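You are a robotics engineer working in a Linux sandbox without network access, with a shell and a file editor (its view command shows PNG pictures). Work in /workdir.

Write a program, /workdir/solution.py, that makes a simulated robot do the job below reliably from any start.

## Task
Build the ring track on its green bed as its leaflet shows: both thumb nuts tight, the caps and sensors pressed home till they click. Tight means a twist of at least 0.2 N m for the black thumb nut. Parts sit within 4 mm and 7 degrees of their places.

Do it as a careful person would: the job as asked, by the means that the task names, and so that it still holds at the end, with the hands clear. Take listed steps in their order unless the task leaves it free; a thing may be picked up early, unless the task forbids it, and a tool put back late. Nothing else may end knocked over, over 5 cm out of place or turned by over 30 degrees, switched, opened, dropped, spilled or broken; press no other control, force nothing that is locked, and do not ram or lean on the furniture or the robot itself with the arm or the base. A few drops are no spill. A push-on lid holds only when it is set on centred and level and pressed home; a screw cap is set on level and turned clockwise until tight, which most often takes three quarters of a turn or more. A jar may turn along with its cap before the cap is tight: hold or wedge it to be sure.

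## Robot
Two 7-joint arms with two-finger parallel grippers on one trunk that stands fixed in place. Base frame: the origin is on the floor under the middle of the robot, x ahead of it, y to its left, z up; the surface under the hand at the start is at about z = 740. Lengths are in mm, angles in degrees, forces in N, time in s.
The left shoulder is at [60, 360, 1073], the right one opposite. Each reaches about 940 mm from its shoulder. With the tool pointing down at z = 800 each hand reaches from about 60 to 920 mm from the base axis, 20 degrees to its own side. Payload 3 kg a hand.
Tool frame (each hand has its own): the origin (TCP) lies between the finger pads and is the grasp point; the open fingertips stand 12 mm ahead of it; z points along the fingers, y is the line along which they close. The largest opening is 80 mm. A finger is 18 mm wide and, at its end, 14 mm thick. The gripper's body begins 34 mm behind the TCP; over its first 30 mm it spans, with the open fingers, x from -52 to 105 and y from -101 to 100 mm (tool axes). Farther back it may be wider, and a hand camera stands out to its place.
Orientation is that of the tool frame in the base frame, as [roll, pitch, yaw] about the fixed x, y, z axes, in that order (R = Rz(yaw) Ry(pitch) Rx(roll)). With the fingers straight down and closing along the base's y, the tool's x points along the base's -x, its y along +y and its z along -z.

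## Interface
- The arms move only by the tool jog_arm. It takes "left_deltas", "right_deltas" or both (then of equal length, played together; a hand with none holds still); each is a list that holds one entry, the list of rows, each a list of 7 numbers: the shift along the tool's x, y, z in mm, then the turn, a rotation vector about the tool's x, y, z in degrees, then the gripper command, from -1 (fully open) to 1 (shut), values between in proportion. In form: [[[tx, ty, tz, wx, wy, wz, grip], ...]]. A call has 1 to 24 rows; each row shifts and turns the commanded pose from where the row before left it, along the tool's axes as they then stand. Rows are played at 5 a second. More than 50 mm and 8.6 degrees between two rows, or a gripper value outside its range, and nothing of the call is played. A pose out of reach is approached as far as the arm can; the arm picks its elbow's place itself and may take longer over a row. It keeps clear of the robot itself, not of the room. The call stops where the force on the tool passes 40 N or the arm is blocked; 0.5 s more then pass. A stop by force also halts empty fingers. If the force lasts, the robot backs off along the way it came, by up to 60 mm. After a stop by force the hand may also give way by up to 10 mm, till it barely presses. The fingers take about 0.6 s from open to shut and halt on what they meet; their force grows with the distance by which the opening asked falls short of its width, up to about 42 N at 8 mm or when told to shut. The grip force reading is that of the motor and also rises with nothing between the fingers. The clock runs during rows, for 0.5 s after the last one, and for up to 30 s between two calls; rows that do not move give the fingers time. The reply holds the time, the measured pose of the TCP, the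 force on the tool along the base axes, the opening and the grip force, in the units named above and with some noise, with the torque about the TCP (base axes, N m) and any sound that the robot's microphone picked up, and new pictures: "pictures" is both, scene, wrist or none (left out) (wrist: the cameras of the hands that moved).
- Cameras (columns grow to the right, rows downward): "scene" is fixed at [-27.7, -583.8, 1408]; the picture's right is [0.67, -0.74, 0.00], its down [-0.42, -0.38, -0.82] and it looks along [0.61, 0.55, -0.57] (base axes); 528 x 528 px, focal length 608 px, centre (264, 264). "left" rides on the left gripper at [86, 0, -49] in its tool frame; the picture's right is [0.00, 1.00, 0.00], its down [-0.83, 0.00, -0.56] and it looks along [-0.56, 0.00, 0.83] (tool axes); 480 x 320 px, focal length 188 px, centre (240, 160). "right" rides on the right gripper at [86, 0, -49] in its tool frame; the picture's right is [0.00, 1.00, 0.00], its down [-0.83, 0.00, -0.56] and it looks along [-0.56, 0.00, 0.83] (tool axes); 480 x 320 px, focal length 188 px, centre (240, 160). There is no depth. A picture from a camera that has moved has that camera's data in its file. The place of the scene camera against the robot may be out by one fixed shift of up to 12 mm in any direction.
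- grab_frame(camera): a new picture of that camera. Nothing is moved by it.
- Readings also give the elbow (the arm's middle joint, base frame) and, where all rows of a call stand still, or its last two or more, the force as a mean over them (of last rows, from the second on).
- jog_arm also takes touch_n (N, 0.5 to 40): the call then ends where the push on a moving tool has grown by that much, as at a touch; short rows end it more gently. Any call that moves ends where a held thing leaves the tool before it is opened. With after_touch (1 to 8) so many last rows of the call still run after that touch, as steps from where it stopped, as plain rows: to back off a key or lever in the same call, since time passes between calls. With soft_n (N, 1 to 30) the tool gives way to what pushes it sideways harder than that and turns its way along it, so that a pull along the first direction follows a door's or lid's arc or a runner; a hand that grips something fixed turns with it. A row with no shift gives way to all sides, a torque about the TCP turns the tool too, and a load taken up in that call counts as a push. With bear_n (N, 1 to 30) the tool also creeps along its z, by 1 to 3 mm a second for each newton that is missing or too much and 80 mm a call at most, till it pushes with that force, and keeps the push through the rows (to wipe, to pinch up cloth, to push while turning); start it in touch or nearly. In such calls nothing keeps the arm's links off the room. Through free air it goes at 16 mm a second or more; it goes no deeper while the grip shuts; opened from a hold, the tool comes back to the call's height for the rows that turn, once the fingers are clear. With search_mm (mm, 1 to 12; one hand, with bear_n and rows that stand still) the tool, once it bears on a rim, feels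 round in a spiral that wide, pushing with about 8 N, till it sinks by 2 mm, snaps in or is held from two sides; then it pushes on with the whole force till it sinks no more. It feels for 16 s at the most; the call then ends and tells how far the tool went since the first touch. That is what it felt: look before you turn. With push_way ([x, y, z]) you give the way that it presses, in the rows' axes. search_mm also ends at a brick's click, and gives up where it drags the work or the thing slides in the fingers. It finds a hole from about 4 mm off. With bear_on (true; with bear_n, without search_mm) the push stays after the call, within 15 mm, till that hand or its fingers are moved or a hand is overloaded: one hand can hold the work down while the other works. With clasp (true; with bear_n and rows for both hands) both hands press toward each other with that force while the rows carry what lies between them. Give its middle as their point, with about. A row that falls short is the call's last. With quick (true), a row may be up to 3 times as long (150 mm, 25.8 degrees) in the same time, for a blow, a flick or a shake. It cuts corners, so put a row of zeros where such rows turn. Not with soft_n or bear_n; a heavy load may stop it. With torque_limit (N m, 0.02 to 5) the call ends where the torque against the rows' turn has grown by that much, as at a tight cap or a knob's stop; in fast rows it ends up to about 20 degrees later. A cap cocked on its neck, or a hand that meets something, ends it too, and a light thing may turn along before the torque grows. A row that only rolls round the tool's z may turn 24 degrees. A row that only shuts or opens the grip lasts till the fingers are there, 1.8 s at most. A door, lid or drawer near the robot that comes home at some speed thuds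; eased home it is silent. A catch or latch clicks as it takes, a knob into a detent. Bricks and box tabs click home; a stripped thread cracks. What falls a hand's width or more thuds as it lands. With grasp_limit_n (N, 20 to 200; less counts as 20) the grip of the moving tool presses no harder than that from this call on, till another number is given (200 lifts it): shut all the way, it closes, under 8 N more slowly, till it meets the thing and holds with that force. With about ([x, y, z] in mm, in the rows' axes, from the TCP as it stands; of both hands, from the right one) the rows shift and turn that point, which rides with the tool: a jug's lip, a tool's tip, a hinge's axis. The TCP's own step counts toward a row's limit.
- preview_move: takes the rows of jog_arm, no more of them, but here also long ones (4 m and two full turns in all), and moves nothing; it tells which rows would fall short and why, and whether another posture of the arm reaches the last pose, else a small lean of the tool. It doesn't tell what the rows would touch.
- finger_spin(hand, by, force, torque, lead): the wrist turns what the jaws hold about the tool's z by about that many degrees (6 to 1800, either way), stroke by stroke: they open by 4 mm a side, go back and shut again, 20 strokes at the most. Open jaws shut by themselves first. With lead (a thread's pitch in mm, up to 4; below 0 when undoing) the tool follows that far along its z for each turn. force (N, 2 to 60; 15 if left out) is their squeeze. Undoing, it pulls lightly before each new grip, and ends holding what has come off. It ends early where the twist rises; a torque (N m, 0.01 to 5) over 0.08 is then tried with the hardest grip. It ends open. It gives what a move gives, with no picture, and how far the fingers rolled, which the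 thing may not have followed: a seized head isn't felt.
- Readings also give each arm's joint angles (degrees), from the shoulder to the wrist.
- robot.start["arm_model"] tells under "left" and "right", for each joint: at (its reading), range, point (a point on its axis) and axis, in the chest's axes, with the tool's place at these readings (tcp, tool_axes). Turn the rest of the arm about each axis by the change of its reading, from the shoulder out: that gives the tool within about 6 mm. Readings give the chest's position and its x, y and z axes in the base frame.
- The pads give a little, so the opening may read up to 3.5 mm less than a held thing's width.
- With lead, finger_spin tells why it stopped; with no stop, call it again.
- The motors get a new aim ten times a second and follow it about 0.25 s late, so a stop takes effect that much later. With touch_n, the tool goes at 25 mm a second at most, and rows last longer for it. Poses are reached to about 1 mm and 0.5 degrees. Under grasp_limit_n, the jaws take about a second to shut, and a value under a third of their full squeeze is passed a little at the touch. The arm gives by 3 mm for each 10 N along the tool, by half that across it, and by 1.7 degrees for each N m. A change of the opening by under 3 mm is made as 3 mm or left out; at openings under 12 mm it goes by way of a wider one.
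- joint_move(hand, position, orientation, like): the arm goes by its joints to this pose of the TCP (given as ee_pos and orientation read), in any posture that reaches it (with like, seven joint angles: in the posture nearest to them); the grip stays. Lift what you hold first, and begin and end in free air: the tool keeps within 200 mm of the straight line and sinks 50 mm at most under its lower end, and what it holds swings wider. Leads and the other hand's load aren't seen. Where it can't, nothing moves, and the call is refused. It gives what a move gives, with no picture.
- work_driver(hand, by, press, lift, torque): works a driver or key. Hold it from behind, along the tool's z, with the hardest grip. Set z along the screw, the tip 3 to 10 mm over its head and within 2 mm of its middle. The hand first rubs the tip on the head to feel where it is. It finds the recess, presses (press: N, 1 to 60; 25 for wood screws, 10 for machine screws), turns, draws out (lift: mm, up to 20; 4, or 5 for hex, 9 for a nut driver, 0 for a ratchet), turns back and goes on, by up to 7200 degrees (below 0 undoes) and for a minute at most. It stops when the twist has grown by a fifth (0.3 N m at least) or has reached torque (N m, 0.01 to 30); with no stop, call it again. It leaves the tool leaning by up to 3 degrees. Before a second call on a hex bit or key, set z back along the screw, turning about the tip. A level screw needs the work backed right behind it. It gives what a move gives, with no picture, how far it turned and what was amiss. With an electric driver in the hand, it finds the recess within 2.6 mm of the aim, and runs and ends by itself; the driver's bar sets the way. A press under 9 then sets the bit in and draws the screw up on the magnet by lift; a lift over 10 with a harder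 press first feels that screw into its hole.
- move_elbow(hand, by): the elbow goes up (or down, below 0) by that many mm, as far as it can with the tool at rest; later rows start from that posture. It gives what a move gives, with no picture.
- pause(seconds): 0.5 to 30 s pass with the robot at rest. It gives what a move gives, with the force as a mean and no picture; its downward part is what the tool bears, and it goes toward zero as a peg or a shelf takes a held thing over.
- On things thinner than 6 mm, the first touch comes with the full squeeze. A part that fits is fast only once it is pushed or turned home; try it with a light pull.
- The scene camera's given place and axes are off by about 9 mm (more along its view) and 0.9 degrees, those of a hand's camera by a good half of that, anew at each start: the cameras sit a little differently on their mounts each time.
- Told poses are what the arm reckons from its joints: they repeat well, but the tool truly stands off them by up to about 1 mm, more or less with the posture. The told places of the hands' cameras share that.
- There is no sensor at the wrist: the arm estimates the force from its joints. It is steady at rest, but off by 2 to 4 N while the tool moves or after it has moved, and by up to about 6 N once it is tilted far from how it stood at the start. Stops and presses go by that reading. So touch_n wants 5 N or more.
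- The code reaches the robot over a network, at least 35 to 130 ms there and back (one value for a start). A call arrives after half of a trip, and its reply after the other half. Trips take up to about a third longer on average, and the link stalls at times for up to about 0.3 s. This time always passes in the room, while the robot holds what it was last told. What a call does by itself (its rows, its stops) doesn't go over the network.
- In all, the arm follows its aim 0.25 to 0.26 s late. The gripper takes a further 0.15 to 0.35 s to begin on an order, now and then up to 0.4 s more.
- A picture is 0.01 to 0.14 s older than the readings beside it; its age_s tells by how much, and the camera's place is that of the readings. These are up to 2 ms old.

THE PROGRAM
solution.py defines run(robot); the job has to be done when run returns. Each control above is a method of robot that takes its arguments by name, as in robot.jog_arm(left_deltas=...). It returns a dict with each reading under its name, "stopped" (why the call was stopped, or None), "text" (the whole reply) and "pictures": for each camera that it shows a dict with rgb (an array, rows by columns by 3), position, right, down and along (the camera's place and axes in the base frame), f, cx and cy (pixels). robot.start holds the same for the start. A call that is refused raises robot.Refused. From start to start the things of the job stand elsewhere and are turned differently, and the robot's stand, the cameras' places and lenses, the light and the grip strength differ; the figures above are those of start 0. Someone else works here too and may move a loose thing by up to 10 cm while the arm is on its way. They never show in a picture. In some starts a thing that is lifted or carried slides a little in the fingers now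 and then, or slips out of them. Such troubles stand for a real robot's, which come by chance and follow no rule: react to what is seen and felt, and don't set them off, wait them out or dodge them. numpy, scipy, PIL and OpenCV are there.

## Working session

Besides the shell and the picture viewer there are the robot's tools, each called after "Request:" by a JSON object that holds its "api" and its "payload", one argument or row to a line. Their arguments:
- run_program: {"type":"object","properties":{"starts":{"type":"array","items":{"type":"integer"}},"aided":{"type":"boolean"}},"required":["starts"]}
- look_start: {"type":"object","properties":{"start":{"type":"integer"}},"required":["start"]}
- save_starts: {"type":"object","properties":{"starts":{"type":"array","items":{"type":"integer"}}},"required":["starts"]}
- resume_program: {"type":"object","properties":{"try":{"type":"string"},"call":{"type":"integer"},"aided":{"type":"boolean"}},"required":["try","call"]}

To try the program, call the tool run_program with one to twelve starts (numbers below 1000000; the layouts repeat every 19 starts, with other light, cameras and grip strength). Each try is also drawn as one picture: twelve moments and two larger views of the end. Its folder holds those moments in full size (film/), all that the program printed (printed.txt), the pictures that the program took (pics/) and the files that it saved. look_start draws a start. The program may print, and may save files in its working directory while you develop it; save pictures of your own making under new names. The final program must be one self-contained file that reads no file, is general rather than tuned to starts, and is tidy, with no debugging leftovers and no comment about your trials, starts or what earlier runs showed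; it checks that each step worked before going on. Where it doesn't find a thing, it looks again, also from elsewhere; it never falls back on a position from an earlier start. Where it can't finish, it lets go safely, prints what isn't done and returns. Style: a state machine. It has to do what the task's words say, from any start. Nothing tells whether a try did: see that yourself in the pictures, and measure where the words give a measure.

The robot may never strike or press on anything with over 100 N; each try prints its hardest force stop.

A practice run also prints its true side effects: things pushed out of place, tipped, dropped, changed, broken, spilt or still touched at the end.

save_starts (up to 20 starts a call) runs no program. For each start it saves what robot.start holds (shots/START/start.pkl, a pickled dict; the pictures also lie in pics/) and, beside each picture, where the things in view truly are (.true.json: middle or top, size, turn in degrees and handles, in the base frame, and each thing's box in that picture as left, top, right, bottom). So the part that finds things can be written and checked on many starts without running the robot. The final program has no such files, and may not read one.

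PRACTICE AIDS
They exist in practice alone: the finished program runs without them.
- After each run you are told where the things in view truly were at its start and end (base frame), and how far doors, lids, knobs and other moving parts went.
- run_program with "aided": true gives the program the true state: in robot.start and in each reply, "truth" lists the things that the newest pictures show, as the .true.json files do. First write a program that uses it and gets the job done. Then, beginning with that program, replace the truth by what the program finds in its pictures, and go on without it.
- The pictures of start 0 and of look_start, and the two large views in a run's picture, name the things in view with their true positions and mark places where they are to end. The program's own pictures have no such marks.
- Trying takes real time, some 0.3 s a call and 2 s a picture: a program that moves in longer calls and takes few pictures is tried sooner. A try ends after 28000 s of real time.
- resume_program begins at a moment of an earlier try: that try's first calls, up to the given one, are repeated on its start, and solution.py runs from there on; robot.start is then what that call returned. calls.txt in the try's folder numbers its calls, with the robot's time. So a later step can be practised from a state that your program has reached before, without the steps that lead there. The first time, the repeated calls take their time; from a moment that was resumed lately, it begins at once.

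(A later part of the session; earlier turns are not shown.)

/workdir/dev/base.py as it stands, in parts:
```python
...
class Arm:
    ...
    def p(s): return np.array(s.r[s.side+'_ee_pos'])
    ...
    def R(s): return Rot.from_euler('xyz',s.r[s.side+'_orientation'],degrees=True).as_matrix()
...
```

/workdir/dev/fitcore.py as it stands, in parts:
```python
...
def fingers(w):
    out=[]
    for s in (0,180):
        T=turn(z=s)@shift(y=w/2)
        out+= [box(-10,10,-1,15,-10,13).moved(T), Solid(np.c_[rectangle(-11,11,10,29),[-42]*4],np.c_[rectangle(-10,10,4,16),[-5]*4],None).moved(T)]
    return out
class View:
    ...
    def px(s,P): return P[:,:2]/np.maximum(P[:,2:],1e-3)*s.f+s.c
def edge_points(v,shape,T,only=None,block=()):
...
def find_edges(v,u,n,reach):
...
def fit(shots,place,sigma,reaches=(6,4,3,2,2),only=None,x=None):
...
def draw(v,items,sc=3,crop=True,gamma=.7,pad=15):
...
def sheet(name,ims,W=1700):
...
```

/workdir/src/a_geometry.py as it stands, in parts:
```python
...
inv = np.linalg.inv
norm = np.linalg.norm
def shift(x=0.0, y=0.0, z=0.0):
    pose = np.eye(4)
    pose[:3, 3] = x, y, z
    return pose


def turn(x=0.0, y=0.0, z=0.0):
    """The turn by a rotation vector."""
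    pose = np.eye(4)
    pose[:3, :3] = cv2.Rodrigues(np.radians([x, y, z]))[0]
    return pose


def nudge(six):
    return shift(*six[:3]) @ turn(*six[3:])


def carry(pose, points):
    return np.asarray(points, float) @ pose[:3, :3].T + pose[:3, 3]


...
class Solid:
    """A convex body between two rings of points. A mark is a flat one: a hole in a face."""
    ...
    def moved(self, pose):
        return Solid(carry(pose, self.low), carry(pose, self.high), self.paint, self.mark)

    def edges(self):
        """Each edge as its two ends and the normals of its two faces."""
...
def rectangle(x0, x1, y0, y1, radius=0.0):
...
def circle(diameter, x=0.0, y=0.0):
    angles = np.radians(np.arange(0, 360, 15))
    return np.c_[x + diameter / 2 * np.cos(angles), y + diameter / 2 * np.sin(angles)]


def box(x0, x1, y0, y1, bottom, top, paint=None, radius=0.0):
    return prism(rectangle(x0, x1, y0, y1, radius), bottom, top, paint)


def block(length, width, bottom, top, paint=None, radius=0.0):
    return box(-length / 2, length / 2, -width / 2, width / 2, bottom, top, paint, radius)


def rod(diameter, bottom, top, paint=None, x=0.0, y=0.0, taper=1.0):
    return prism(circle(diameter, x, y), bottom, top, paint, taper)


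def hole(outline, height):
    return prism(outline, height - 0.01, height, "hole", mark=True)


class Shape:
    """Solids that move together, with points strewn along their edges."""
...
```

View /workdir/v/a.png

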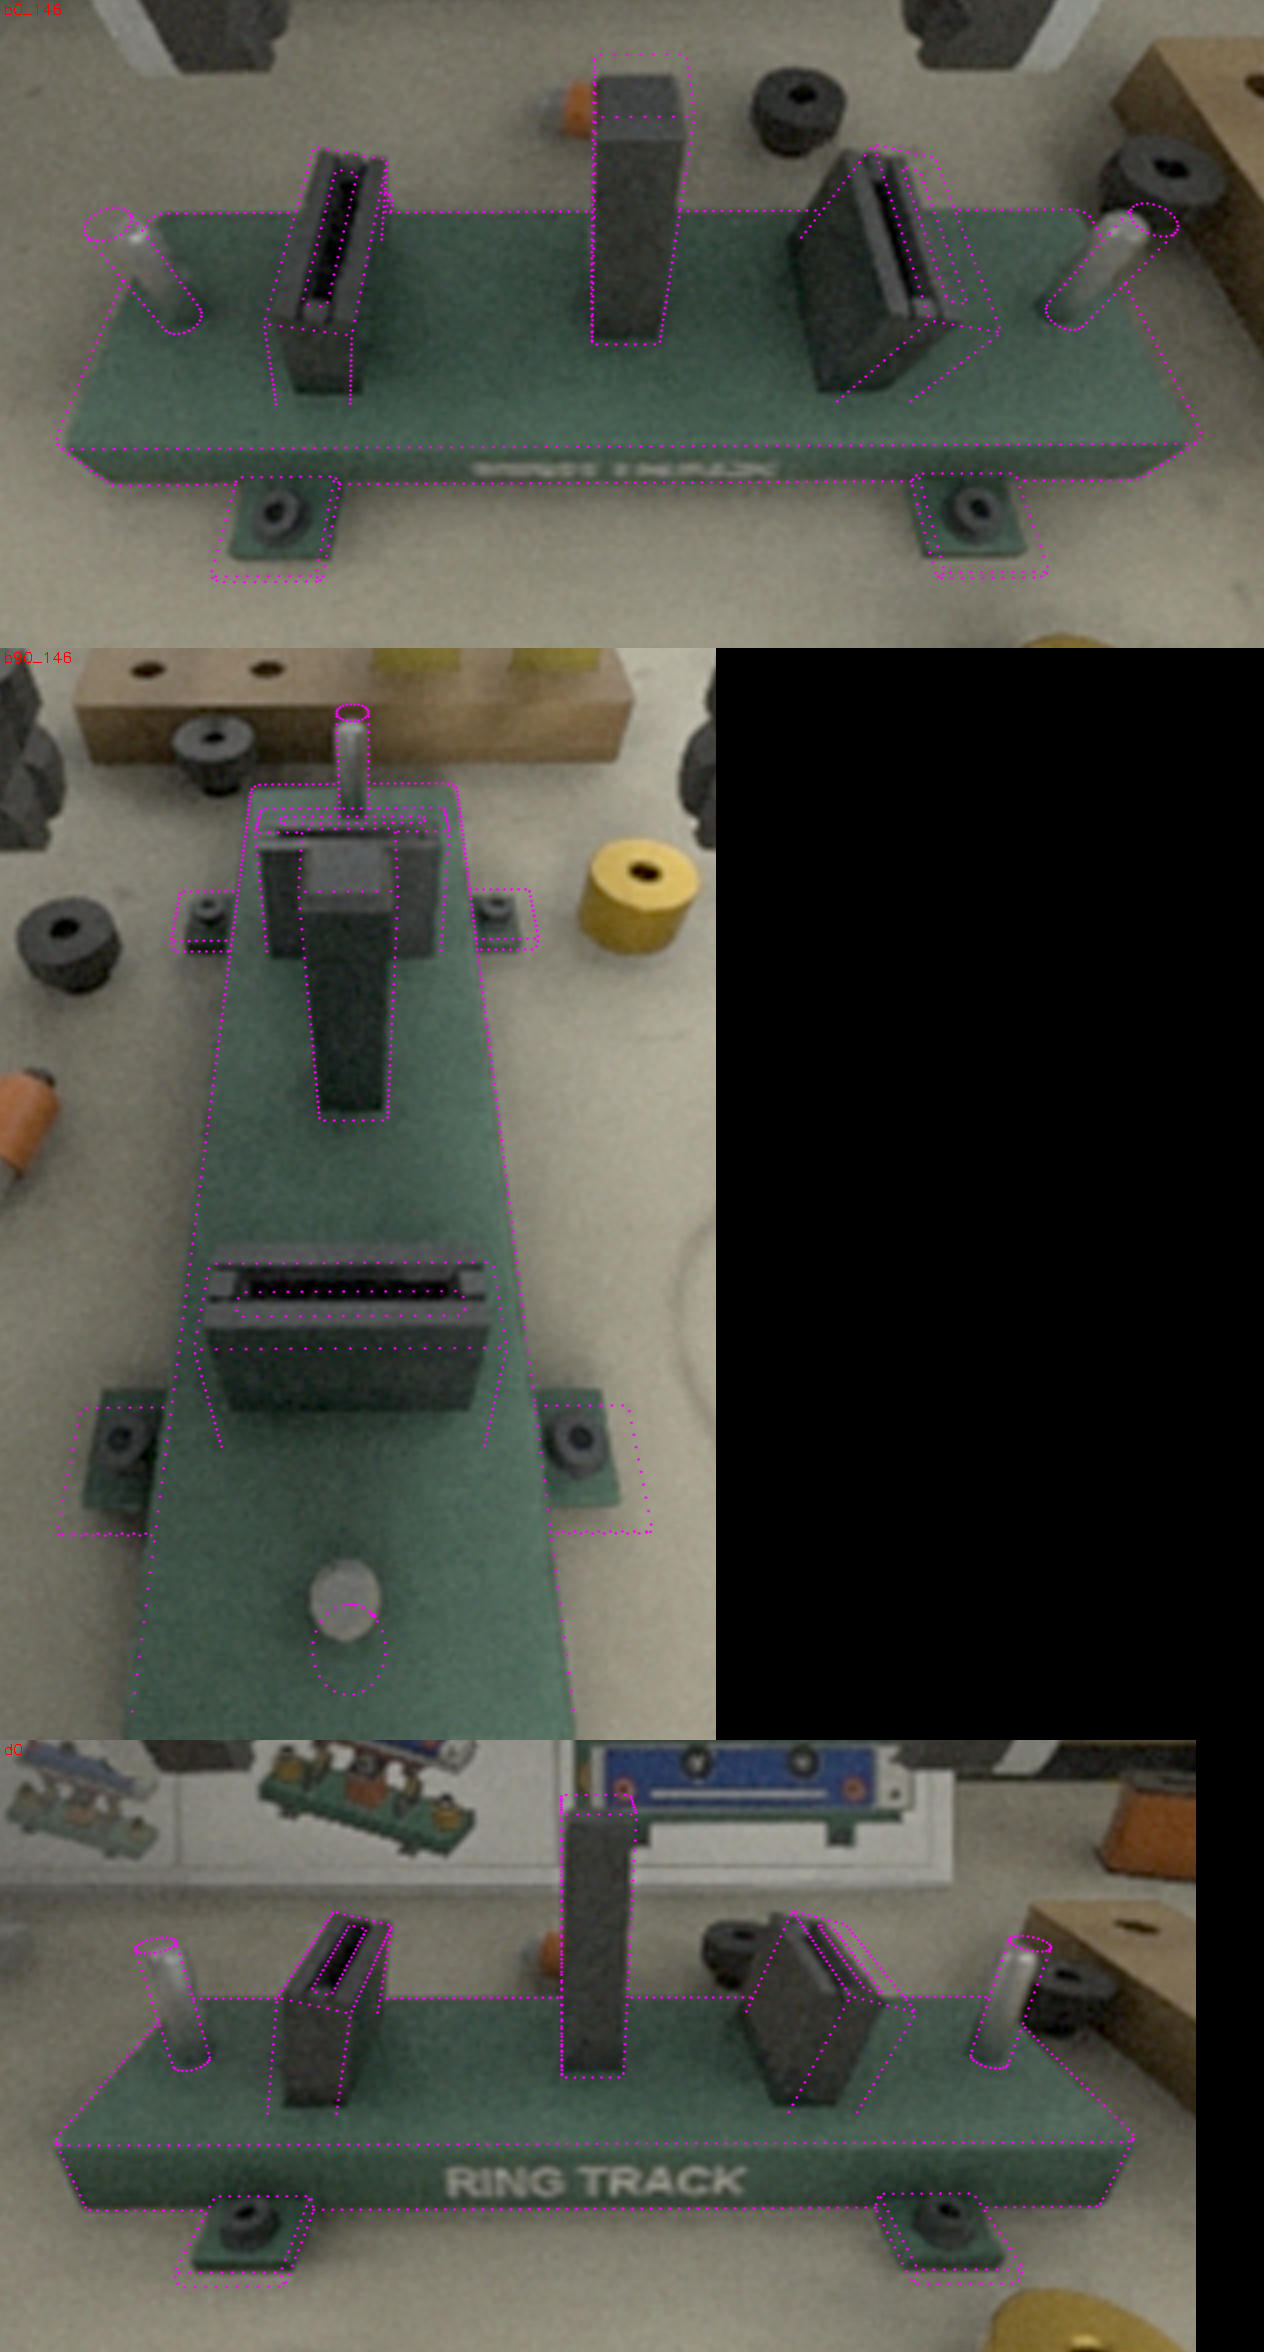

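```bash
cd /workdir; cat >> dev/fitcore.py <<'E'
def pfit(V,model,P,place,sigma,fixed=(),reaches=(4,3,3,2,2,2,1.5),vs=.3,psig=3,x=None,quiet=False):
    "fit named dimensions P of model(**P), pose parameters, and a small shift per view"
    names=[k for k in P if k not in fixed]; P=dict(P); sigma=np.array(sigma,float); x=np.zeros(len(sigma)) if x is None else np.array(x,float); Y=np.zeros((len(V),3))
    def ends(P):
        E=[(a,b) for s in model(**P) for a,b,_,_ in s.edges()]; return np.array([e[0] for e in E]),np.array([e[1] for e in E])
    for reach in reaches:
        shape=Shape(model(**P)); A,B=ends(P); cnt=np.array([math.ceil(norm(b-a)/Shape.SPACING) for a,b in zip(A,B)]); ei=np.repeat(np.arange(len(A)),cnt); fr=np.concatenate([(np.arange(c)+.5)/c for c in cnt])[:,None]
        D=[]
        for k in names:
            a,b=ends({**P,k:P[k]+1e-3}); D.append(a[ei]*(1-fr)+b[ei]*fr)
        Ts=place(x); Td=[place(x+d) for d in np.eye(len(x))*1e-3]; R=[];J=[];W=[];tot=0
        for j,v in enumerate(V):
            S=shift(*Y[j]); T=S@Ts[j]; i,u,n,w=edge_points(v,shape,T,None,getattr(v,'extra',()))
            if not len(i): continue
            off,st=find_edges(v,u,n,reach); f=lambda T,p:((v.px(carry(T,p[i]))-u)*n).sum(1)/1e-3
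            Jy=np.zeros((len(i),3*len(V)))
            for a in range(3): Jy[:,3*j+a]=f(shift(*np.eye(3)[a]*1e-3)@T,shape.points)
            J.append(np.c_[np.array([f(T,d) for d in D]+[f(S@t[j],shape.points) for t in Td]).T,Jy]); R.append(-off); W.append(w*st); tot+=w.sum()
        r,J,W=np.concatenate(R),np.vstack(J),np.concatenate(W); d=np.zeros(J.shape[1]); sg=np.r_[[psig]*len(names),sigma,[vs]*Y.size]; cur=np.r_[[0]*len(names),x,Y.ravel()]
        for sc in (reach/2,reach/3,reach/4,reach/4):
            w=W/(1+((r+J@d)/sc)**2)**2; d=-np.linalg.solve(J.T@(J*w[:,None])+np.diag(sg**-2.),J.T@(w*r)+cur/sg**2)
        for k,dd in zip(names,d): P[k]+=dd
        x=x+d[len(names):len(names)+len(x)]; Y+=d[len(names)+len(x):].reshape(-1,3); r=r+J@d
    if not quiet: print({k:round(float(v),2) for k,v in P.items()},x.round(2),'q',round((W*(abs(r)<.8)).sum()/tot,2),'rms',round(np.sqrt((w*r*r).sum()/w.sum()),2),'view sd',Y.std(0).round(2))
    return P,x,Y,[shift(*y)@T for y,T in zip(Y,place(x))]
np.set_printoptions(suppress=True,linewidth=170)
E
cat > /tmp/t.py <<'E'
exec(open('/workdir/dev/fitcore.py').read())
def holder(u,ang,t,w,h,H):
    T=shift(u,0,H)@turn(y=ang); r=np.array(rectangle(-t/2,t/2,-w/2,w/2)); hi=carry(T,np.c_[r,[h]*4]); lo=hi-T[:3,2]*((hi[:,2]-H)/T[2,2])[:,None]
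    return Solid(lo,hi,'dark')
def bed(L,W,H,pw,ph,pu,pd,pinh,u1,u2,s1,s2,ang,t,w,h,fu,fw,fv,fh):
    return [block(L,W,0,H,'green',3),block(pw,pw,H,ph,'dark').moved(shift(pu)),rod(pd,H,pinh,'steel',u1),rod(pd,H,pinh,'steel',u2),holder(s1,ang,t,w,h,H),holder(s2,ang,t,w,h,H)]+[box(u-fw/2,u+fw/2,*vv,0,fh,'green') for u in (-fu,fu) for vv in ((-fv,-W/2),(W/2,fv))]
P=dict(L=220,W=60,H=17,pw=13.5,ph=74,pu=0,pd=8,pinh=44,u1=-94,u2=94,s1=-60,s2=44,ang=12,t=13.5,w=40,h=28,fu=69,fw=18,fv=46,fh=3)
fs=sorted(glob.glob('runs/004_start4/[bcd]*.pkl'))+['runs/004_start4/w80.pkl']
for src in ('told','tool'):
    c0=nudge([1.4,.9,4,-.27,0,.2])
    V=[View(f,c0,src) for f in fs]
    B=lambda x:shift(643+x[6],139+x[7],740+x[9])@turn(z=-90+x[8])
    Q,x,Y,Ts=pfit(V,bed,P,lambda x:[inv(v.pose@nudge(x[:6]))@B(x) for v in V],[5,5,5,1,1,1,5,5,2,3],reaches=(5,4,4,3,3,3,2,2,2,1.5))
    print({v.name:(v.pose[:3,:3]@y).round(1).tolist() for v,y in zip(V,Y)})
sheet('a',[draw(v,[(Shape(bed(**Q)),T)],3,pad=5) for v,T in zip(V,Ts) if v.name in('b0_146','d0')],1900)
E
time python3 /tmp/t.py
```

```text
{'L': 222.93, 'W': 62.89, 'H': 17.67, 'pw': 13.91, 'ph': 74.55, 'pu': -0.11, 'pd': 7.91, 'pinh': 45.8, 'u1': -94.13, 'u2': 93.84, 's1': -58.6, 's2': 43.79, 'ang': 10.21, 't': 10.07, 'w': 40.41, 'h': 29.08, 'fu': 69.95, 'fw': 20.29, 'fv': 47.95, 'fh': 2.82} [ 0.23  0.24 -0.1  -0.01  0.03 -0.01 -0.03  0.59  0.02  0.76] q 0.69 rms 0.2 view sd [0.11 0.13 0.12]
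{'b0_146': [-0.0, 0.0, -0.1], 'b0_220': [-0.1, -0.1, 0.1], 'b0_70': [-0.1, -0.1, -0.2], 'b135_146': [0.0, -0.1, -0.0], 'b135_220': [-0.1, -0.0, 0.1], 'b135_70': [0.1, -0.1, -0.2], 'b45_146': [0.2, 0.1, 0.2], 'b45_220': [0.1, -0.0, 0.0], 'b45_70': [0.1, 0.1, -0.2], 'b90_146': [0.0, 0.1, 0.2], 'b90_220': [-0.0, 0.1, 0.1], 'b90_70': [-0.2, -0.1, 0.3], 'c45_146': [-0.0, 0.3, -0.3], 'c45_220': [0.1, -0.1, 0.1], 'c45_70': [0.1, 0.1, 0.0], 'c90_146': [0.1, 0.2, 0.0], 'c90_220': [-0.1, -0.1, -0.1], 'c90_70': [0.1, -0.1, -0.1], 'd0': [-0.0, -0.1, 0.1], 'w80': [-0.1, 0.1, -0.1]}
{'L': 222.95, 'W': 62.84, 'H': 17.57, 'pw': 13.9, 'ph': 74.36, 'pu': -0.0, 'pd': 7.86, 'pinh': 45.69, 'u1': -94.09, 'u2': 93.88, 's1': -58.59, 's2': 43.8, 'ang': 10.34, 't': 10.09, 'w': 40.43, 'h': 29.0, 'fu': 69.9, 'fw': 20.52, 'fv': 47.96, 'fh': 2.43} [ 0.24  0.11  0.07 -0.07  0.02 -0.02  0.95  1.34  0.06  0.84] q 0.69 rms 0.2 view sd [0.11 0.14 0.11]
{'b0_146': [-0.0, -0.1, -0.1], 'b0_220': [0.1, -0.1, 0.2], 'b0_70': [-0.2, -0.0, -0.1], 'b135_146': [0.0, -0.1, -0.1], 'b135_220': [0.1, -0.0, -0.1], 'b135_70': [0.0, 0.0, -0.4], 'b45_146': [0.0, 0.1, 0.1], 'b45_220': [-0.0, 0.0, 0.0], 'b45_70': [-0.1, 0.1, -0.1], 'b90_146': [0.1, -0.0, 0.2], 'b90_220': [-0.1, 0.1, 0.1], 'b90_70': [-0.0, -0.2, 0.2], 'c45_146': [0.0, -0.1, -0.1], 'c45_220': [-0.1, -0.0, -0.0], 'c45_70': [0.2, 0.2, 0.1], 'c90_146': [0.1, 0.2, -0.0], 'c90_220': [-0.0, 0.0, -0.0], 'c90_70': [-0.0, -0.2, -0.0], 'd0': [-0.0, -0.2, 0.1], 'w80': [0.1, 0.4, -0.0]}
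real	0m4.428s
user	0m6.962s
sys	0m0.107s
```

View /workdir/v/a.png

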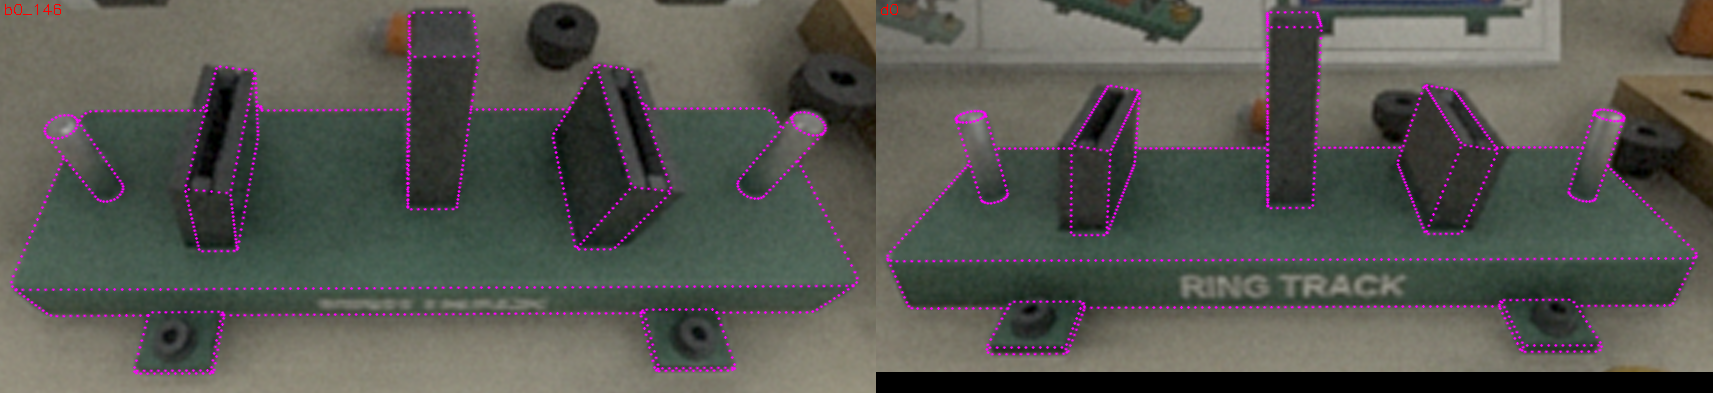

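```bash
cd /workdir; cat > dev/m1.py <<'E'
exec(open('/workdir/dev/fitcore.py').read())
def holder(u,ang,t,w,h,H):
    T=shift(u,0,H)@turn(y=ang); r=np.array(rectangle(-t/2,t/2,-w/2,w/2)); hi=carry(T,np.c_[r,[h]*4]); lo=hi-T[:3,2]*((hi[:,2]-H)/T[2,2])[:,None]
    return Solid(lo,hi,'dark') if h>0 else Solid(hi,lo,'dark')
def bed(L,W,H,pw,ph,pu,pd,pinh,u1,u2,s1,s2,ang,t,w,h,fu,fw,fv,fh):
    return [block(L,W,0,H,'green',4),block(pw,pw,H,ph,'dark').moved(shift(pu)),rod(pd,H,pinh,'steel',u1),rod(pd,H,pinh,'steel',u2),holder(s1,ang,t,w,h,H),holder(s2,ang,t,w,h,H)]+[box(u-fw/2,u+fw/2,*vv,0,fh,'green') for u in (-fu,fu) for vv in ((-fv,-W/2),(W/2,fv))]
PB=dict(L=223,W=63,H=18,pw=14,ph=75,pu=0,pd=8,pinh=46,u1=-94,u2=94,s1=-60.5,s2=45.5,ang=10,t=14,w=40.5,h=29,fu=70,fw=20,fv=48,fh=3)
E
cat > /tmp/t.py <<'E'
exec(open('/workdir/dev/m1.py').read())
fs=sorted(glob.glob('runs/004_start4/[bcd]*.pkl'))+['runs/004_start4/w80.pkl']
c0=nudge([1.6,1,4,-.33,0,.2]); V=[View(f,c0) for f in fs]
B=lambda x:shift(644+x[6],140.3+x[7],740.5+x[9])@turn(z=-90+x[8])
Q,x,Y,Ts=pfit(V,bed,PB,lambda x:[inv(v.pose@nudge(x[:6]))@B(x) for v in V],[5,5,5,1,1,1,5,5,2,3],reaches=(3,3,2,2,2,1.5,1.5))
ims=[draw(v,[(Shape(bed(**Q)),T)],3,pad=5) for v,T in zip(V,Ts) if v.name in('b0_146','d0')]
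R='runs/005_start23/'
V=[View(f) for f in sorted(glob.glob(R+'*_t?.pkl')+glob.glob(R+'[swn]*_g2.pkl'))]; S=Shape(bed(**Q))
x,q,e=fit([(v,S) for v in V],lambda x:[inv(v.pose@nudge(x[:6]))@B(x) for v in V],[5,5,5,1,1,1,1,1,.1,.3],(10,10,8,6,6,4,4,3,2,2)); print(x.round(2),q,e)
c0=nudge(x[:6])
def car(L,W,z0,z1,su1,su2,sv,sd,sh): return [block(L,W,z0,z1,'red'),rod(sd,z1,sh,'steel',su1,sv),rod(sd,z1,sh,'steel',su2,sv)]
def part(names,model,P,p0,fixed=(),show=(),sc=3,**kw):
    V=[View(R+n+'.pkl',c0) for n in names]
    Q,x,Y,Ts=pfit(V,model,P,lambda x:[inv(v.pose)@shift(p0[0]+x[0],p0[1]+x[1],740.5)@turn(z=p0[2]+x[2]) for v in V],[3,3,2],fixed,**kw)
    ims.extend(draw(v,[(Shape(model(**Q)),T)],sc,pad=5) for v,T in zip(V,Ts) if v.name in show); return Q
part(['car_t0','car_t1','car_t2','car_t3','car_g0','sen_t0'],car,dict(L=140,W=42,z0=20,z1=28,su1=-37,su2=39,sv=11,sd=8,sh=55),(508,239,-126),show=['car_t0'])
def chute(L,W,H,h1,h2,hv,hd,pu,pv1,pv2,pd,ph): return [block(L,W,0,H,'grey'),hole(circle(hd,h1,hv),H),hole(circle(hd,h2,hv),H),rod(pd,H,ph,'steel',pu,pv1),rod(pd,H,ph,'steel',pu,pv2)]
part(['car_t0','car_t1','car_t2','car_t3','chute_t0','chute_g0'],chute,dict(L=220,W=44,H=10,h1=-38,h2=36,hv=10,hd=9,pu=98,pv1=-12,pv2=12,pd=6,ph=21),(639,372,-5),show=['chute_t0'],sc=2)
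def rail(L,W,H,h1,h2,hv,hd,s1,s2,sv,sd,w1,w2,wv,ww): return [block(L,W,0,H,'blue',3),hole(circle(hd,h1,hv),H),hole(circle(hd,h2,hv),H),hole(circle(sd,s1,sv),H),hole(circle(sd,s2,sv),H),hole(rectangle(w1,w2,wv-ww/2,wv+ww/2),H)]
part(['car_t1','car_t2','car_t3','chute_t0','chute_g0','chute_g2'],rail,dict(L=185,W=40,H=9,h1=-28,h2=44,hv=10,hd=9,s1=-79,s2=79,sv=-8,sd=13,w1=-60,w2=60,wv=-10,ww=4),(625,459,-5),show=['chute_t0'],sc=2)
def stop(L,W,H,hu,v1,v2,hd): return [block(L,W,0,H,'white',2),hole(circle(hd,hu,v1),H),hole(circle(hd,hu,v2),H)]
part(['stop_t0','stop_t1','stop_g0','car_t0'],stop,dict(L=22,W=42,H=14,hu=0,v1=-12,v2=12,hd=7),(487,45,141),show=['stop_t1'])
def wt(D,H,hd): return [rod(D,0,H,'gold'),hole(circle(hd),H)]
part(['wt_t0','wt_g0','stop_t0','stop_t1'],wt,dict(D=30,H=18,hd=9),(563,67,0),show=['wt_t0'])
def nut(D,H,hd,d,h): return [rod(d,0,h,'dark'),rod(D,h,H,'dark'),hole(circle(hd),H)]
part(['nut_t0','wt_t0','wt_g2'],nut,dict(D=26,H=18,hd=8,d=15,h=6),(719,88,0),show=['nut_t0'])
def sen(D,a,b,td,ta,kd,kb): return [s.moved(shift(z=8)@turn(y=90)) for s in (rod(D,a,b,'orange'),rod(td,ta,a,'steel'),rod(kd,b,kb,'dark'))]
part(['sen_t0','sen_t1','sen_g0','stop_t1','stop_t0','wt_g1','wt_t0'],sen,dict(D=16,a=-8.5,b=11.5,td=12,ta=-16.5,kd=7,kb=16.5),(511,135,124),fixed=['kb'],show=['sen_t0','sen_g0'])
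def car2(z0,z1,s1,s2,ang,t,w,h,au,al,aw,az): return [block(140,42,z0,z1,'red'),holder(s1,ang,t,w,-h,z0),holder(s2,ang,t,w,-h,z0),box(au-al/2,au+al/2,-aw/2,aw/2,az,z0,'dark')]
V=[View(R+f'car_u{k}.pkl') for k in range(3)]; H=[View(R+f'car_h{k}.pkl').tool for k in range(3)]; G=inv(View(R+'car_g1.pkl').tool)@shift(508,239.3,740.5)@turn(z=-126)
pl=lambda x:[inv(v.pose@nudge(x[:6]))@h@G@shift(*x[6:]) for v,h in zip(V,H)]
S=Shape([block(140,42,20,28,'red')]); sg=[5,5,5,.5,.5,.5,1,1,1]
x,q,e=fit([(v,S) for v in V],pl,sg,(12,10,8,6,4,3,2)); print(x.round(2),q)
Q,x,Y,Ts=pfit(V,car2,dict(z0=20,z1=28,s1=-54,s2=52,ang=10,t=14,w=40.5,h=18,au=-10,al=24,aw=24,az=12),pl,sg,['z1'],x=x)
ims.extend(draw(v,[(Shape(car2(**Q)),T)],5,pad=5) for v,T in list(zip(V,Ts))[:2])
sheet('a',ims,1800)
E
time python3 /tmp/t.py
```

```text
{'L': 222.62, 'W': 62.65, 'H': 18.33, 'pw': 13.88, 'ph': 74.93, 'pu': 0.02, 'pd': 7.93, 'pinh': 46.13, 'u1': -94.01, 'u2': 93.89, 's1': -60.4, 's2': 45.62, 'ang': 10.23, 't': 13.75, 'w': 40.4, 'h': 28.75, 'fu': 69.99, 'fw': 19.71, 'fv': 47.77, 'fh': 3.77} [ 0.11  0.72 -0.89 -0.01 -0.01 -0.04 -0.06  0.04  0.06  0.98] q 0.7 rms 0.2 view sd [0.11 0.12 0.09]
[ 3.79 -2.63  4.77  0.14  0.51 -0.51  0.15  0.03  0.09  0.02] 0.5716812789692729 0.282801597223406
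{'L': 138.98, 'W': 41.23, 'z0': 17.89, 'z1': 26.88, 'su1': -36.25, 'su2': 39.66, 'sv': 10.79, 'sd': 7.34, 'sh': 54.92} [-0.39  0.44  0.25] q 0.71 rms 0.2 view sd [0.11 0.17 0.2 ]
{'L': 220.63, 'W': 44.41, 'H': 9.11, 'h1': -37.94, 'h2': 34.44, 'hv': 10.22, 'hd': 8.06, 'pu': 97.48, 'pv1': -11.9, 'pv2': 12.49, 'pd': 5.83, 'ph': 19.16} [ 0.24  0.41 -0.2 ] q 0.77 rms 0.16 view sd [0.11 0.09 0.13]
{'L': 183.87, 'W': 39.87, 'H': 8.57, 'h1': -28.03, 'h2': 43.5, 'hv': 10.13, 'hd': 7.8, 's1': -77.53, 's2': 78.6, 'sv': -7.95, 'sd': 11.38, 'w1': -59.83, 'w2': 59.0, 'wv': -10.78, 'ww': 3.37} [-0.91  0.08  0.31] q 0.9 rms 0.16 view sd [0.1  0.14 0.07]
{'L': 22.17, 'W': 42.17, 'H': 13.22, 'hu': -0.02, 'v1': -12.06, 'v2': 11.92, 'hd': 5.88} [ 0.06 -0.24  0.08] q 0.84 rms 0.16 view sd [0.09 0.09 0.03]
{'D': 28.83, 'H': 17.92, 'hd': 9.93} [-0.49 -0.14 -0.06] q 0.8 rms 0.19 view sd [0.04 0.05 0.03]
{'D': 25.17, 'H': 16.7, 'hd': 7.82, 'd': 14.72, 'h': 8.0} [0.45 0.16 0.04] q 0.59 rms 0.15 view sd [0.   0.01 0.  ]
{'D': 15.36, 'a': -8.22, 'b': 11.82, 'td': 11.79, 'ta': -15.71, 'kd': 7.37, 'kb': 16.5} [ 0.24 -0.06 -0.44] q 0.72 rms 0.21 view sd [0.15 0.11 0.06]
[-2.36 -0.17  4.28  0.23 -0.25 -0.56  0.48 -0.01 -0.06] 0.431092615090036
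{'z0': 19.28, 'z1': 28.0, 's1': -55.33, 's2': 52.22, 'ang': 6.2, 't': 14.31, 'w': 41.09, 'h': 18.32, 'au': -7.15, 'al': 20.29, 'aw': 23.92, 'az': 13.64} [-2.26 -0.2   3.45  0.22 -0.39 -0.51 -0.16  0.1  -0.05] q 0.42 rms 0.19 view sd [0.05 0.14 0.01]
real	0m3.860s
user	0m5.635s
sys	0m0.152s
```

View /workdir/v/a.png

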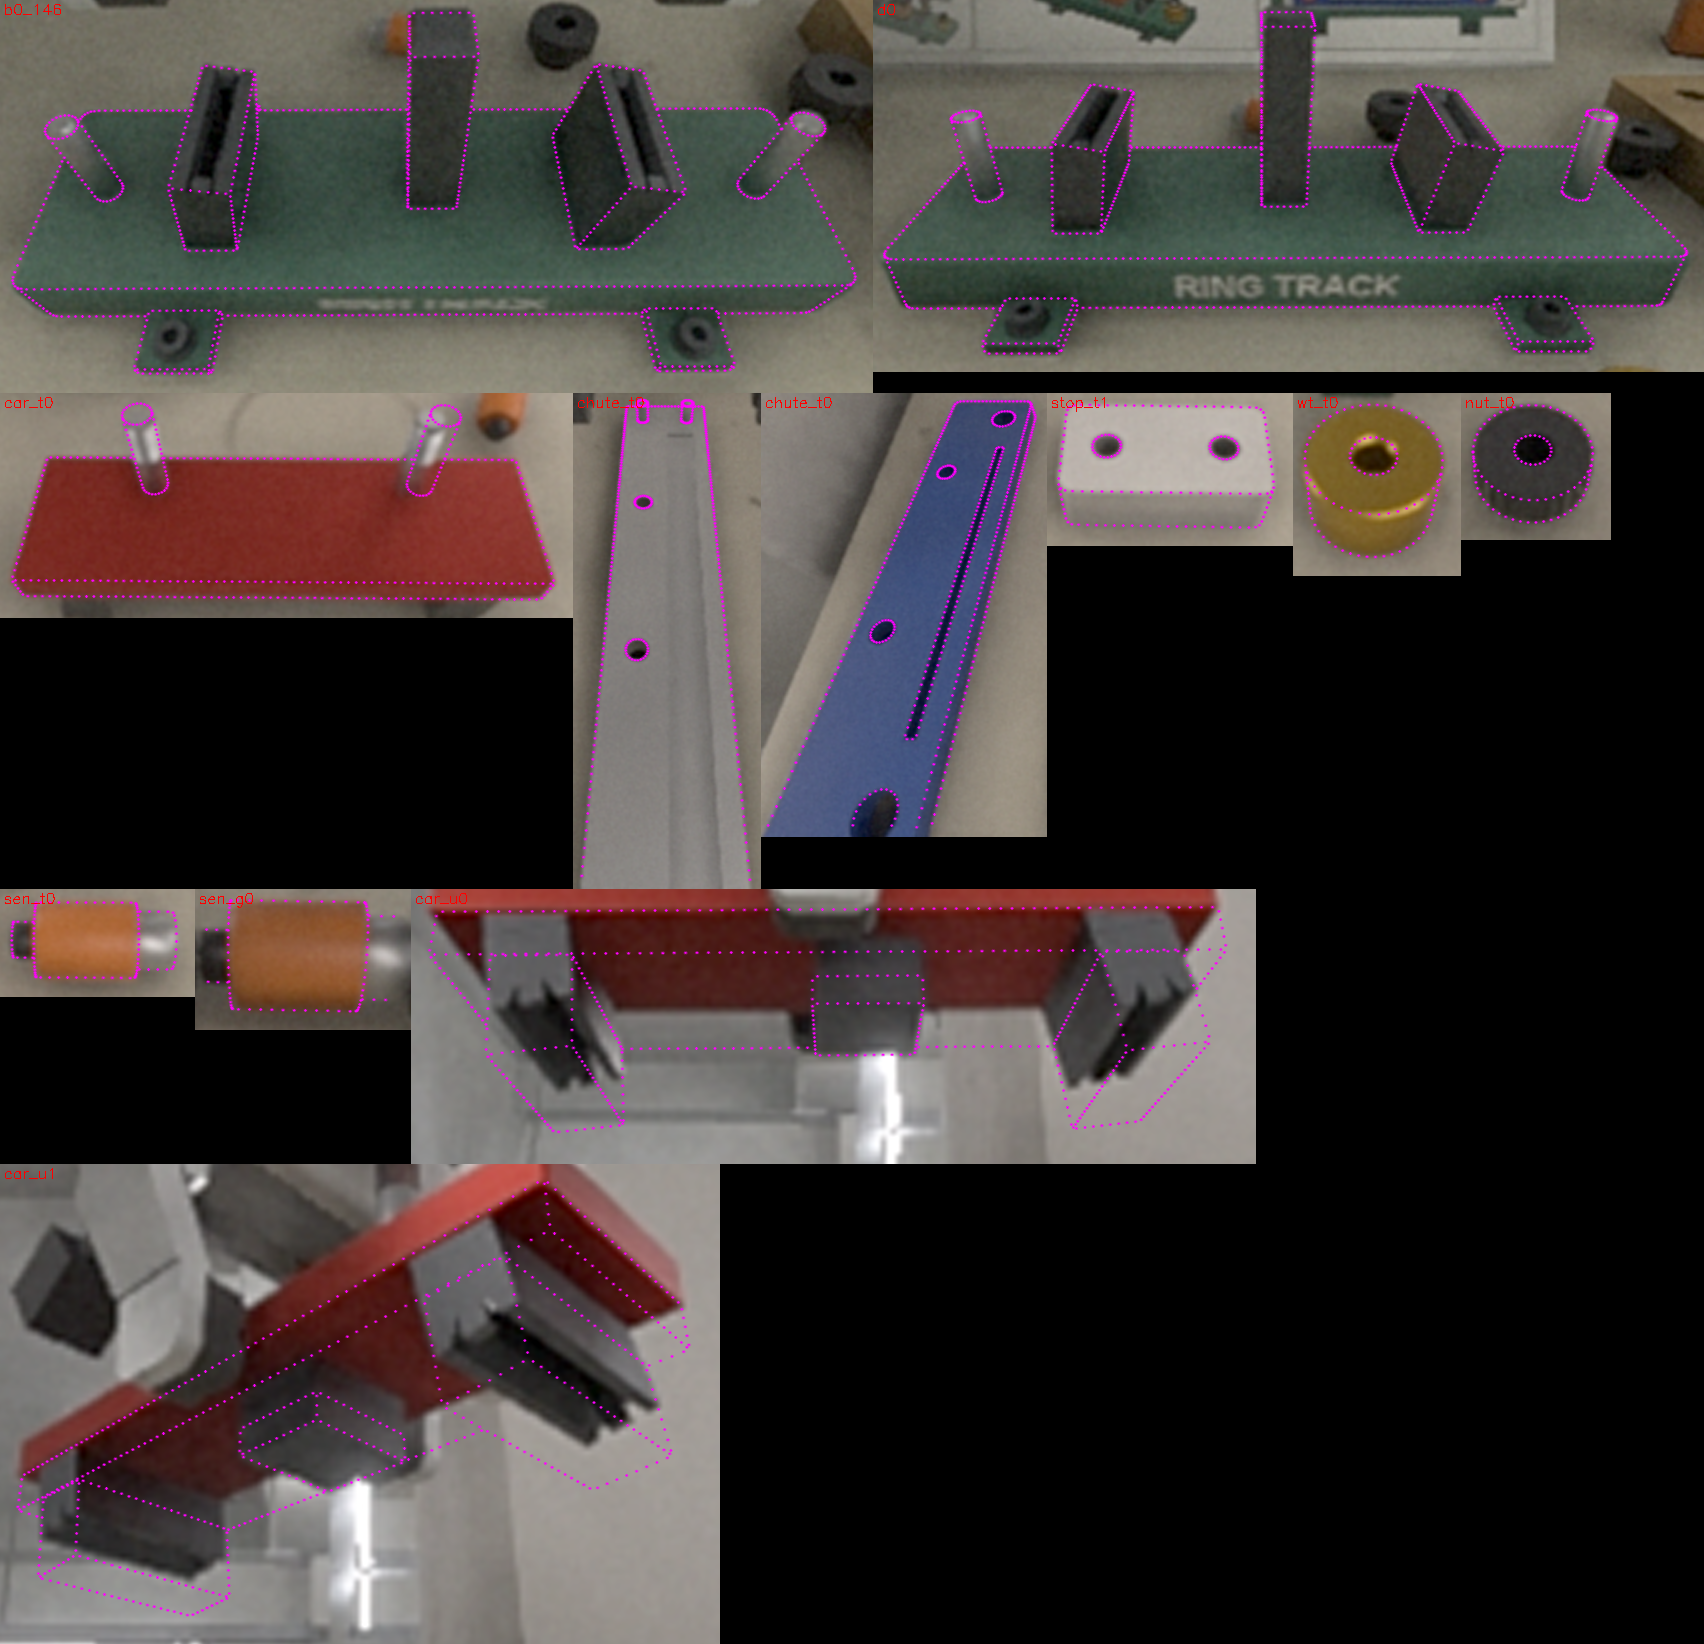

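```bash
cd /workdir; cat > /tmp/t.py <<'E'
exec(open('/workdir/dev/m1.py').read())
R='runs/005_start23/'; ims=[]
c0=nudge([3.79,-2.63,4.77,0.14,0.51,-0.51])
def car(L,W,z0,z1,su1,su2,sv,sd,sh): return [block(L,W,z0,z1,'red'),rod(sd,z1,sh,'steel',su1,sv),rod(sd,z1,sh,'steel',su2,sv)]
V=[View(R+n+'.pkl',c0) for n in ['car_t0','car_t1','car_t2','car_t3','car_g0','sen_t0']]
pfit(V,car,dict(L=140,W=42,z0=18,z1=27,su1=-36,su2=36,sv=10,sd=8,sh=55),lambda x:[inv(v.pose)@shift(508+x[0],239+x[1],740.5)@turn(z=-126+x[2]) for v in V],[3,3,2],reaches=(3,2,2,2))
def car2(z0,z1,s1,s2,ang,t,w,h,au,al,aw,az): return [block(140,42,z0,z1,'red'),holder(s1,ang,t,w,-h,z0),holder(s2,ang,t,w,-h,z0),box(au-al/2,au+al/2,-aw/2,aw/2,az,z0,'dark'),rod(8,z1,55,'steel',-36,10),rod(8,z1,55,'steel',36,10)]
V=[View(R+f'car_u{k}.pkl',nudge([-2.3,5,3,0,0,0])) for k in range(3)]; H=[View(R+f'car_h{k}.pkl').tool for k in range(3)]; G=inv(View(R+'car_g1.pkl').tool)@shift(507.7,239.4,740.5)@turn(z=-126)
pl=lambda x:[inv(v.pose@nudge(x[:6]))@h@G@shift(*x[6:]) for v,h in zip(V,H)]
P=dict(z0=18,z1=27,s1=-53,s2=53,ang=10,t=14,w=40.5,h=17,au=-5,al=22,aw=24,az=8)
S=Shape(car2(**P)); sg=[5,5,5,.5,.5,.5,1,1,1]
x,q,e=fit([(v,S) for v in V],pl,sg,(8,8,6,6,4,3,2)); print(x.round(2),q)
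Q,x,Y,Ts=pfit(V,car2,P,pl,sg,['z1'],x=x,reaches=(3,2,2,2,2))
ims.extend(draw(v,[(Shape(car2(**Q)),T)],6,pad=5) for v,T in list(zip(V,Ts))[:1])
hand=Shape([box(-21,21,-101,101,-100,-37),box(-52,-32,-12,12,-64,-34),box(-12,12,-12,12,-20,2).moved(MOUNT)]+fingers(42))
ims.extend(draw(v,[(hand,inv(v.pose@nudge(x[:6]))@h)],4,pad=25) for v,h in list(zip(V,H))[::2])
sheet('a',ims,2000)
E
time python3 /tmp/t.py
```

```text
{'L': 139.14, 'W': 41.21, 'z0': 17.93, 'z1': 26.91, 'su1': -36.01, 'su2': 35.93, 'sv': 9.95, 'sd': 7.92, 'sh': 53.97} [-0.45  0.34  0.21] q 0.78 rms 0.23 view sd [0.17 0.11 0.15]
[-0.63  1.15  1.89 -0.05 -0.6   0.01 -1.25 -1.85 -0.07] 0.20851188454832734
{'z0': 18.05, 'z1': 27.0, 's1': -54.57, 's2': 52.09, 'ang': 7.4, 't': 14.97, 'w': 40.64, 'h': 17.35, 'au': -6.53, 'al': 23.17, 'aw': 27.0, 'az': 6.0} [-0.44  0.81  2.17  0.05 -0.59 -0.3  -0.03 -1.43 -0.05] q 0.28 rms 0.27 view sd [0.06 0.12 0.02]
real	0m0.756s
user	0m1.319s
sys	0m0.048s
```

View /workdir/v/a.png

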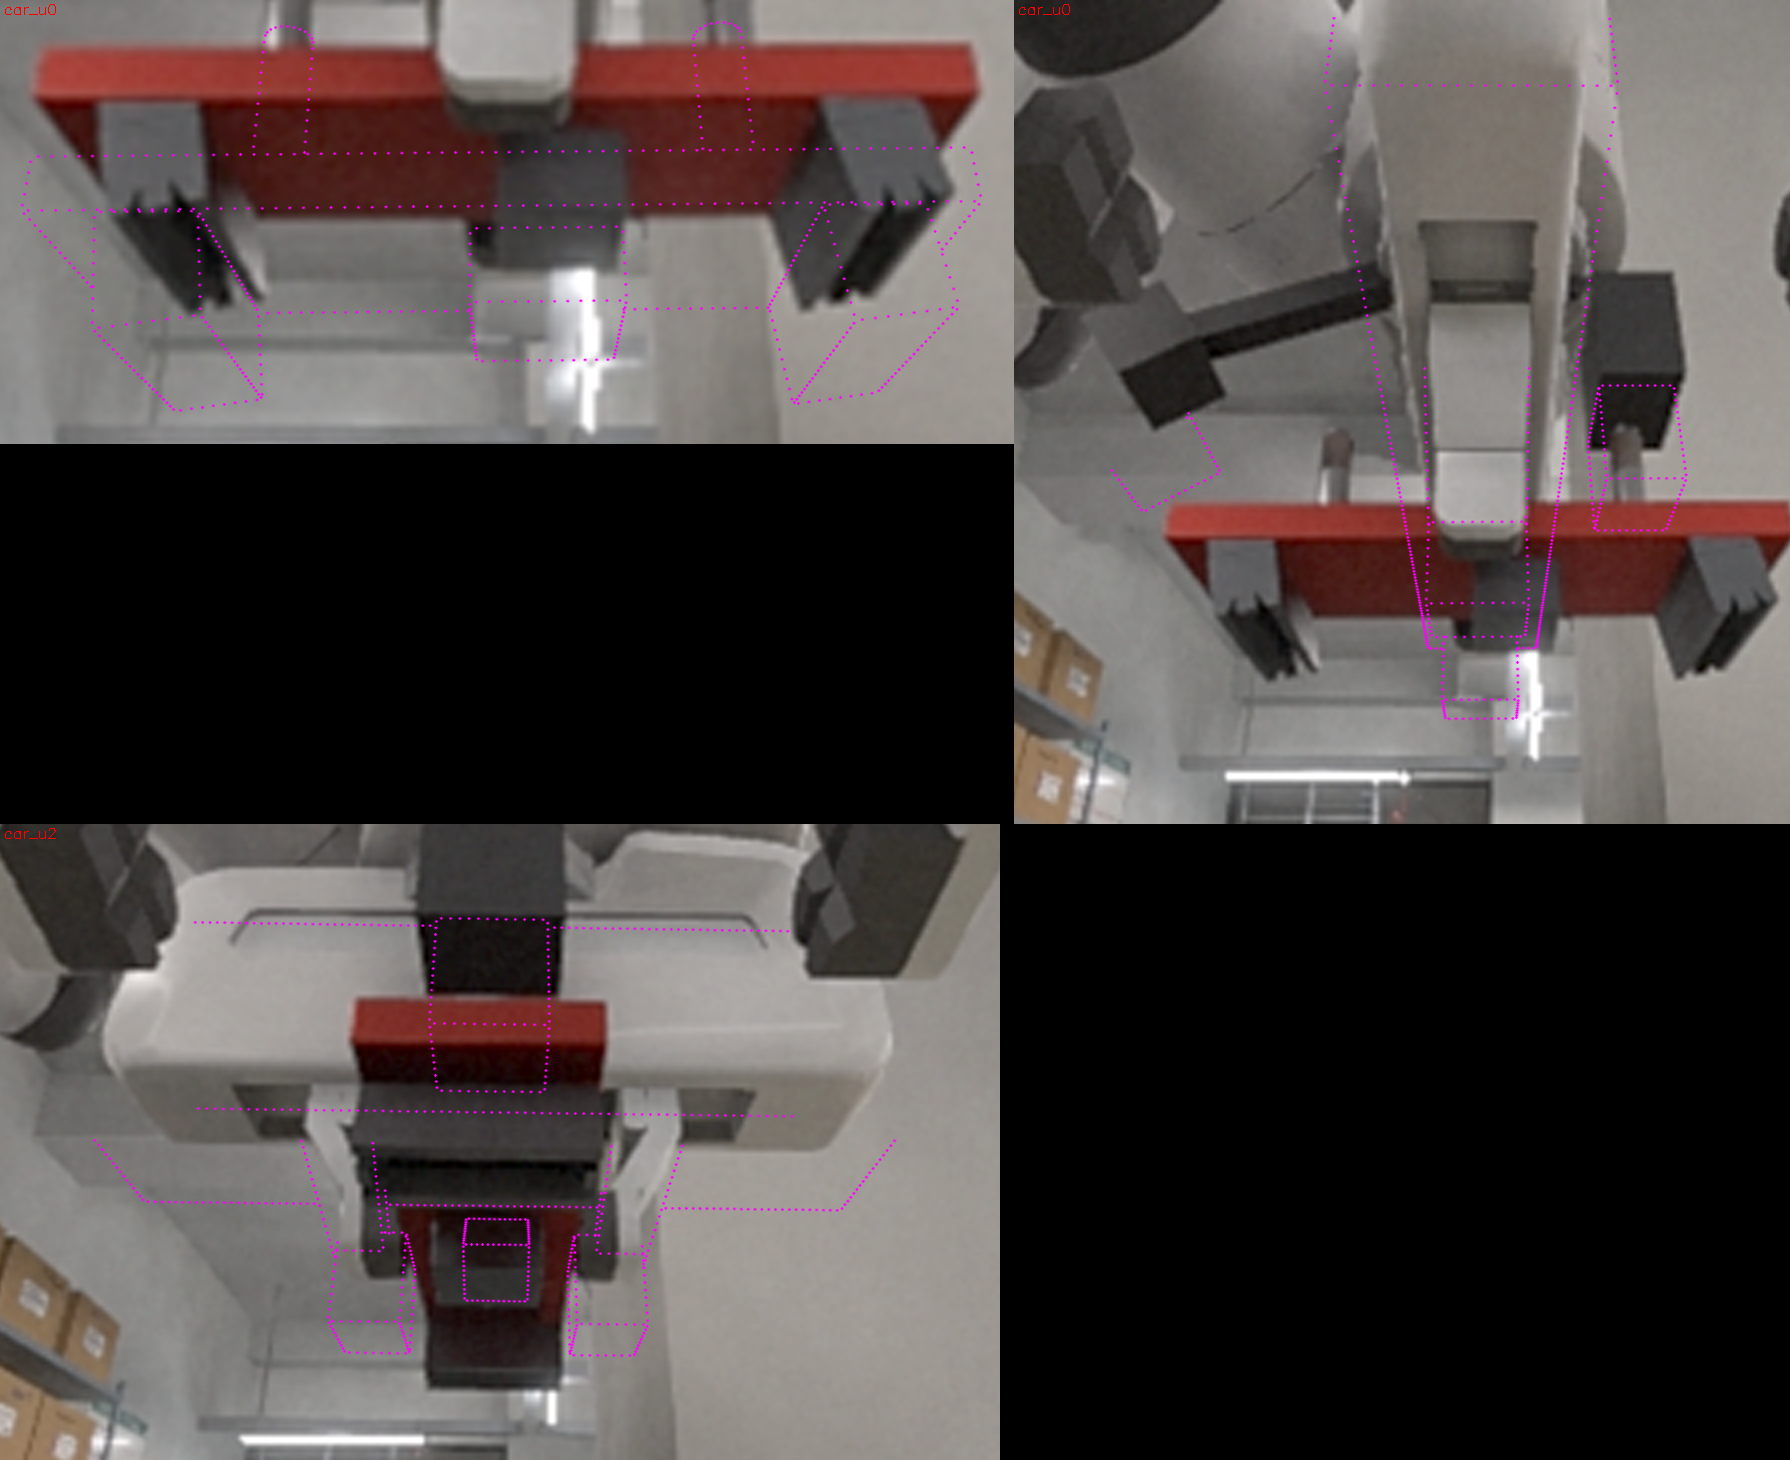

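```bash
cd /workdir; sed -i 's/nudge(\[-2.3,5,3,0,0,0\])/nudge([-2.3,-8,2,0,0,0])/; s/,4,pad=25) for v,h in list(zip(V,H))\[::2\]/,3,pad=10) for v,h in list(zip(V,H))[::2]/; s/T)\],6,pad=5)/T)],4,pad=5)/' /tmp/t.py; python3 /tmp/t.py
```

```text
{'L': 139.14, 'W': 41.21, 'z0': 17.93, 'z1': 26.91, 'su1': -36.01, 'su2': 35.93, 'sv': 9.95, 'sd': 7.92, 'sh': 53.97} [-0.45  0.34  0.21] q 0.78 rms 0.23 view sd [0.17 0.11 0.15]
[-1.13 -0.58 -0.2   0.3  -0.1  -0.58  0.09  0.6  -0.  ] 0.6818223574468946
{'z0': 18.0, 'z1': 27.0, 's1': -53.05, 's2': 53.55, 'ang': 11.94, 't': 14.02, 'w': 40.78, 'h': 17.44, 'au': -6.94, 'al': 21.27, 'aw': 24.9, 'az': 4.24} [-1.2   0.56 -0.48  0.68 -0.16 -0.51 -0.19  0.44 -0.02] q 0.79 rms 0.21 view sd [0.06 0.29 0.04]
```

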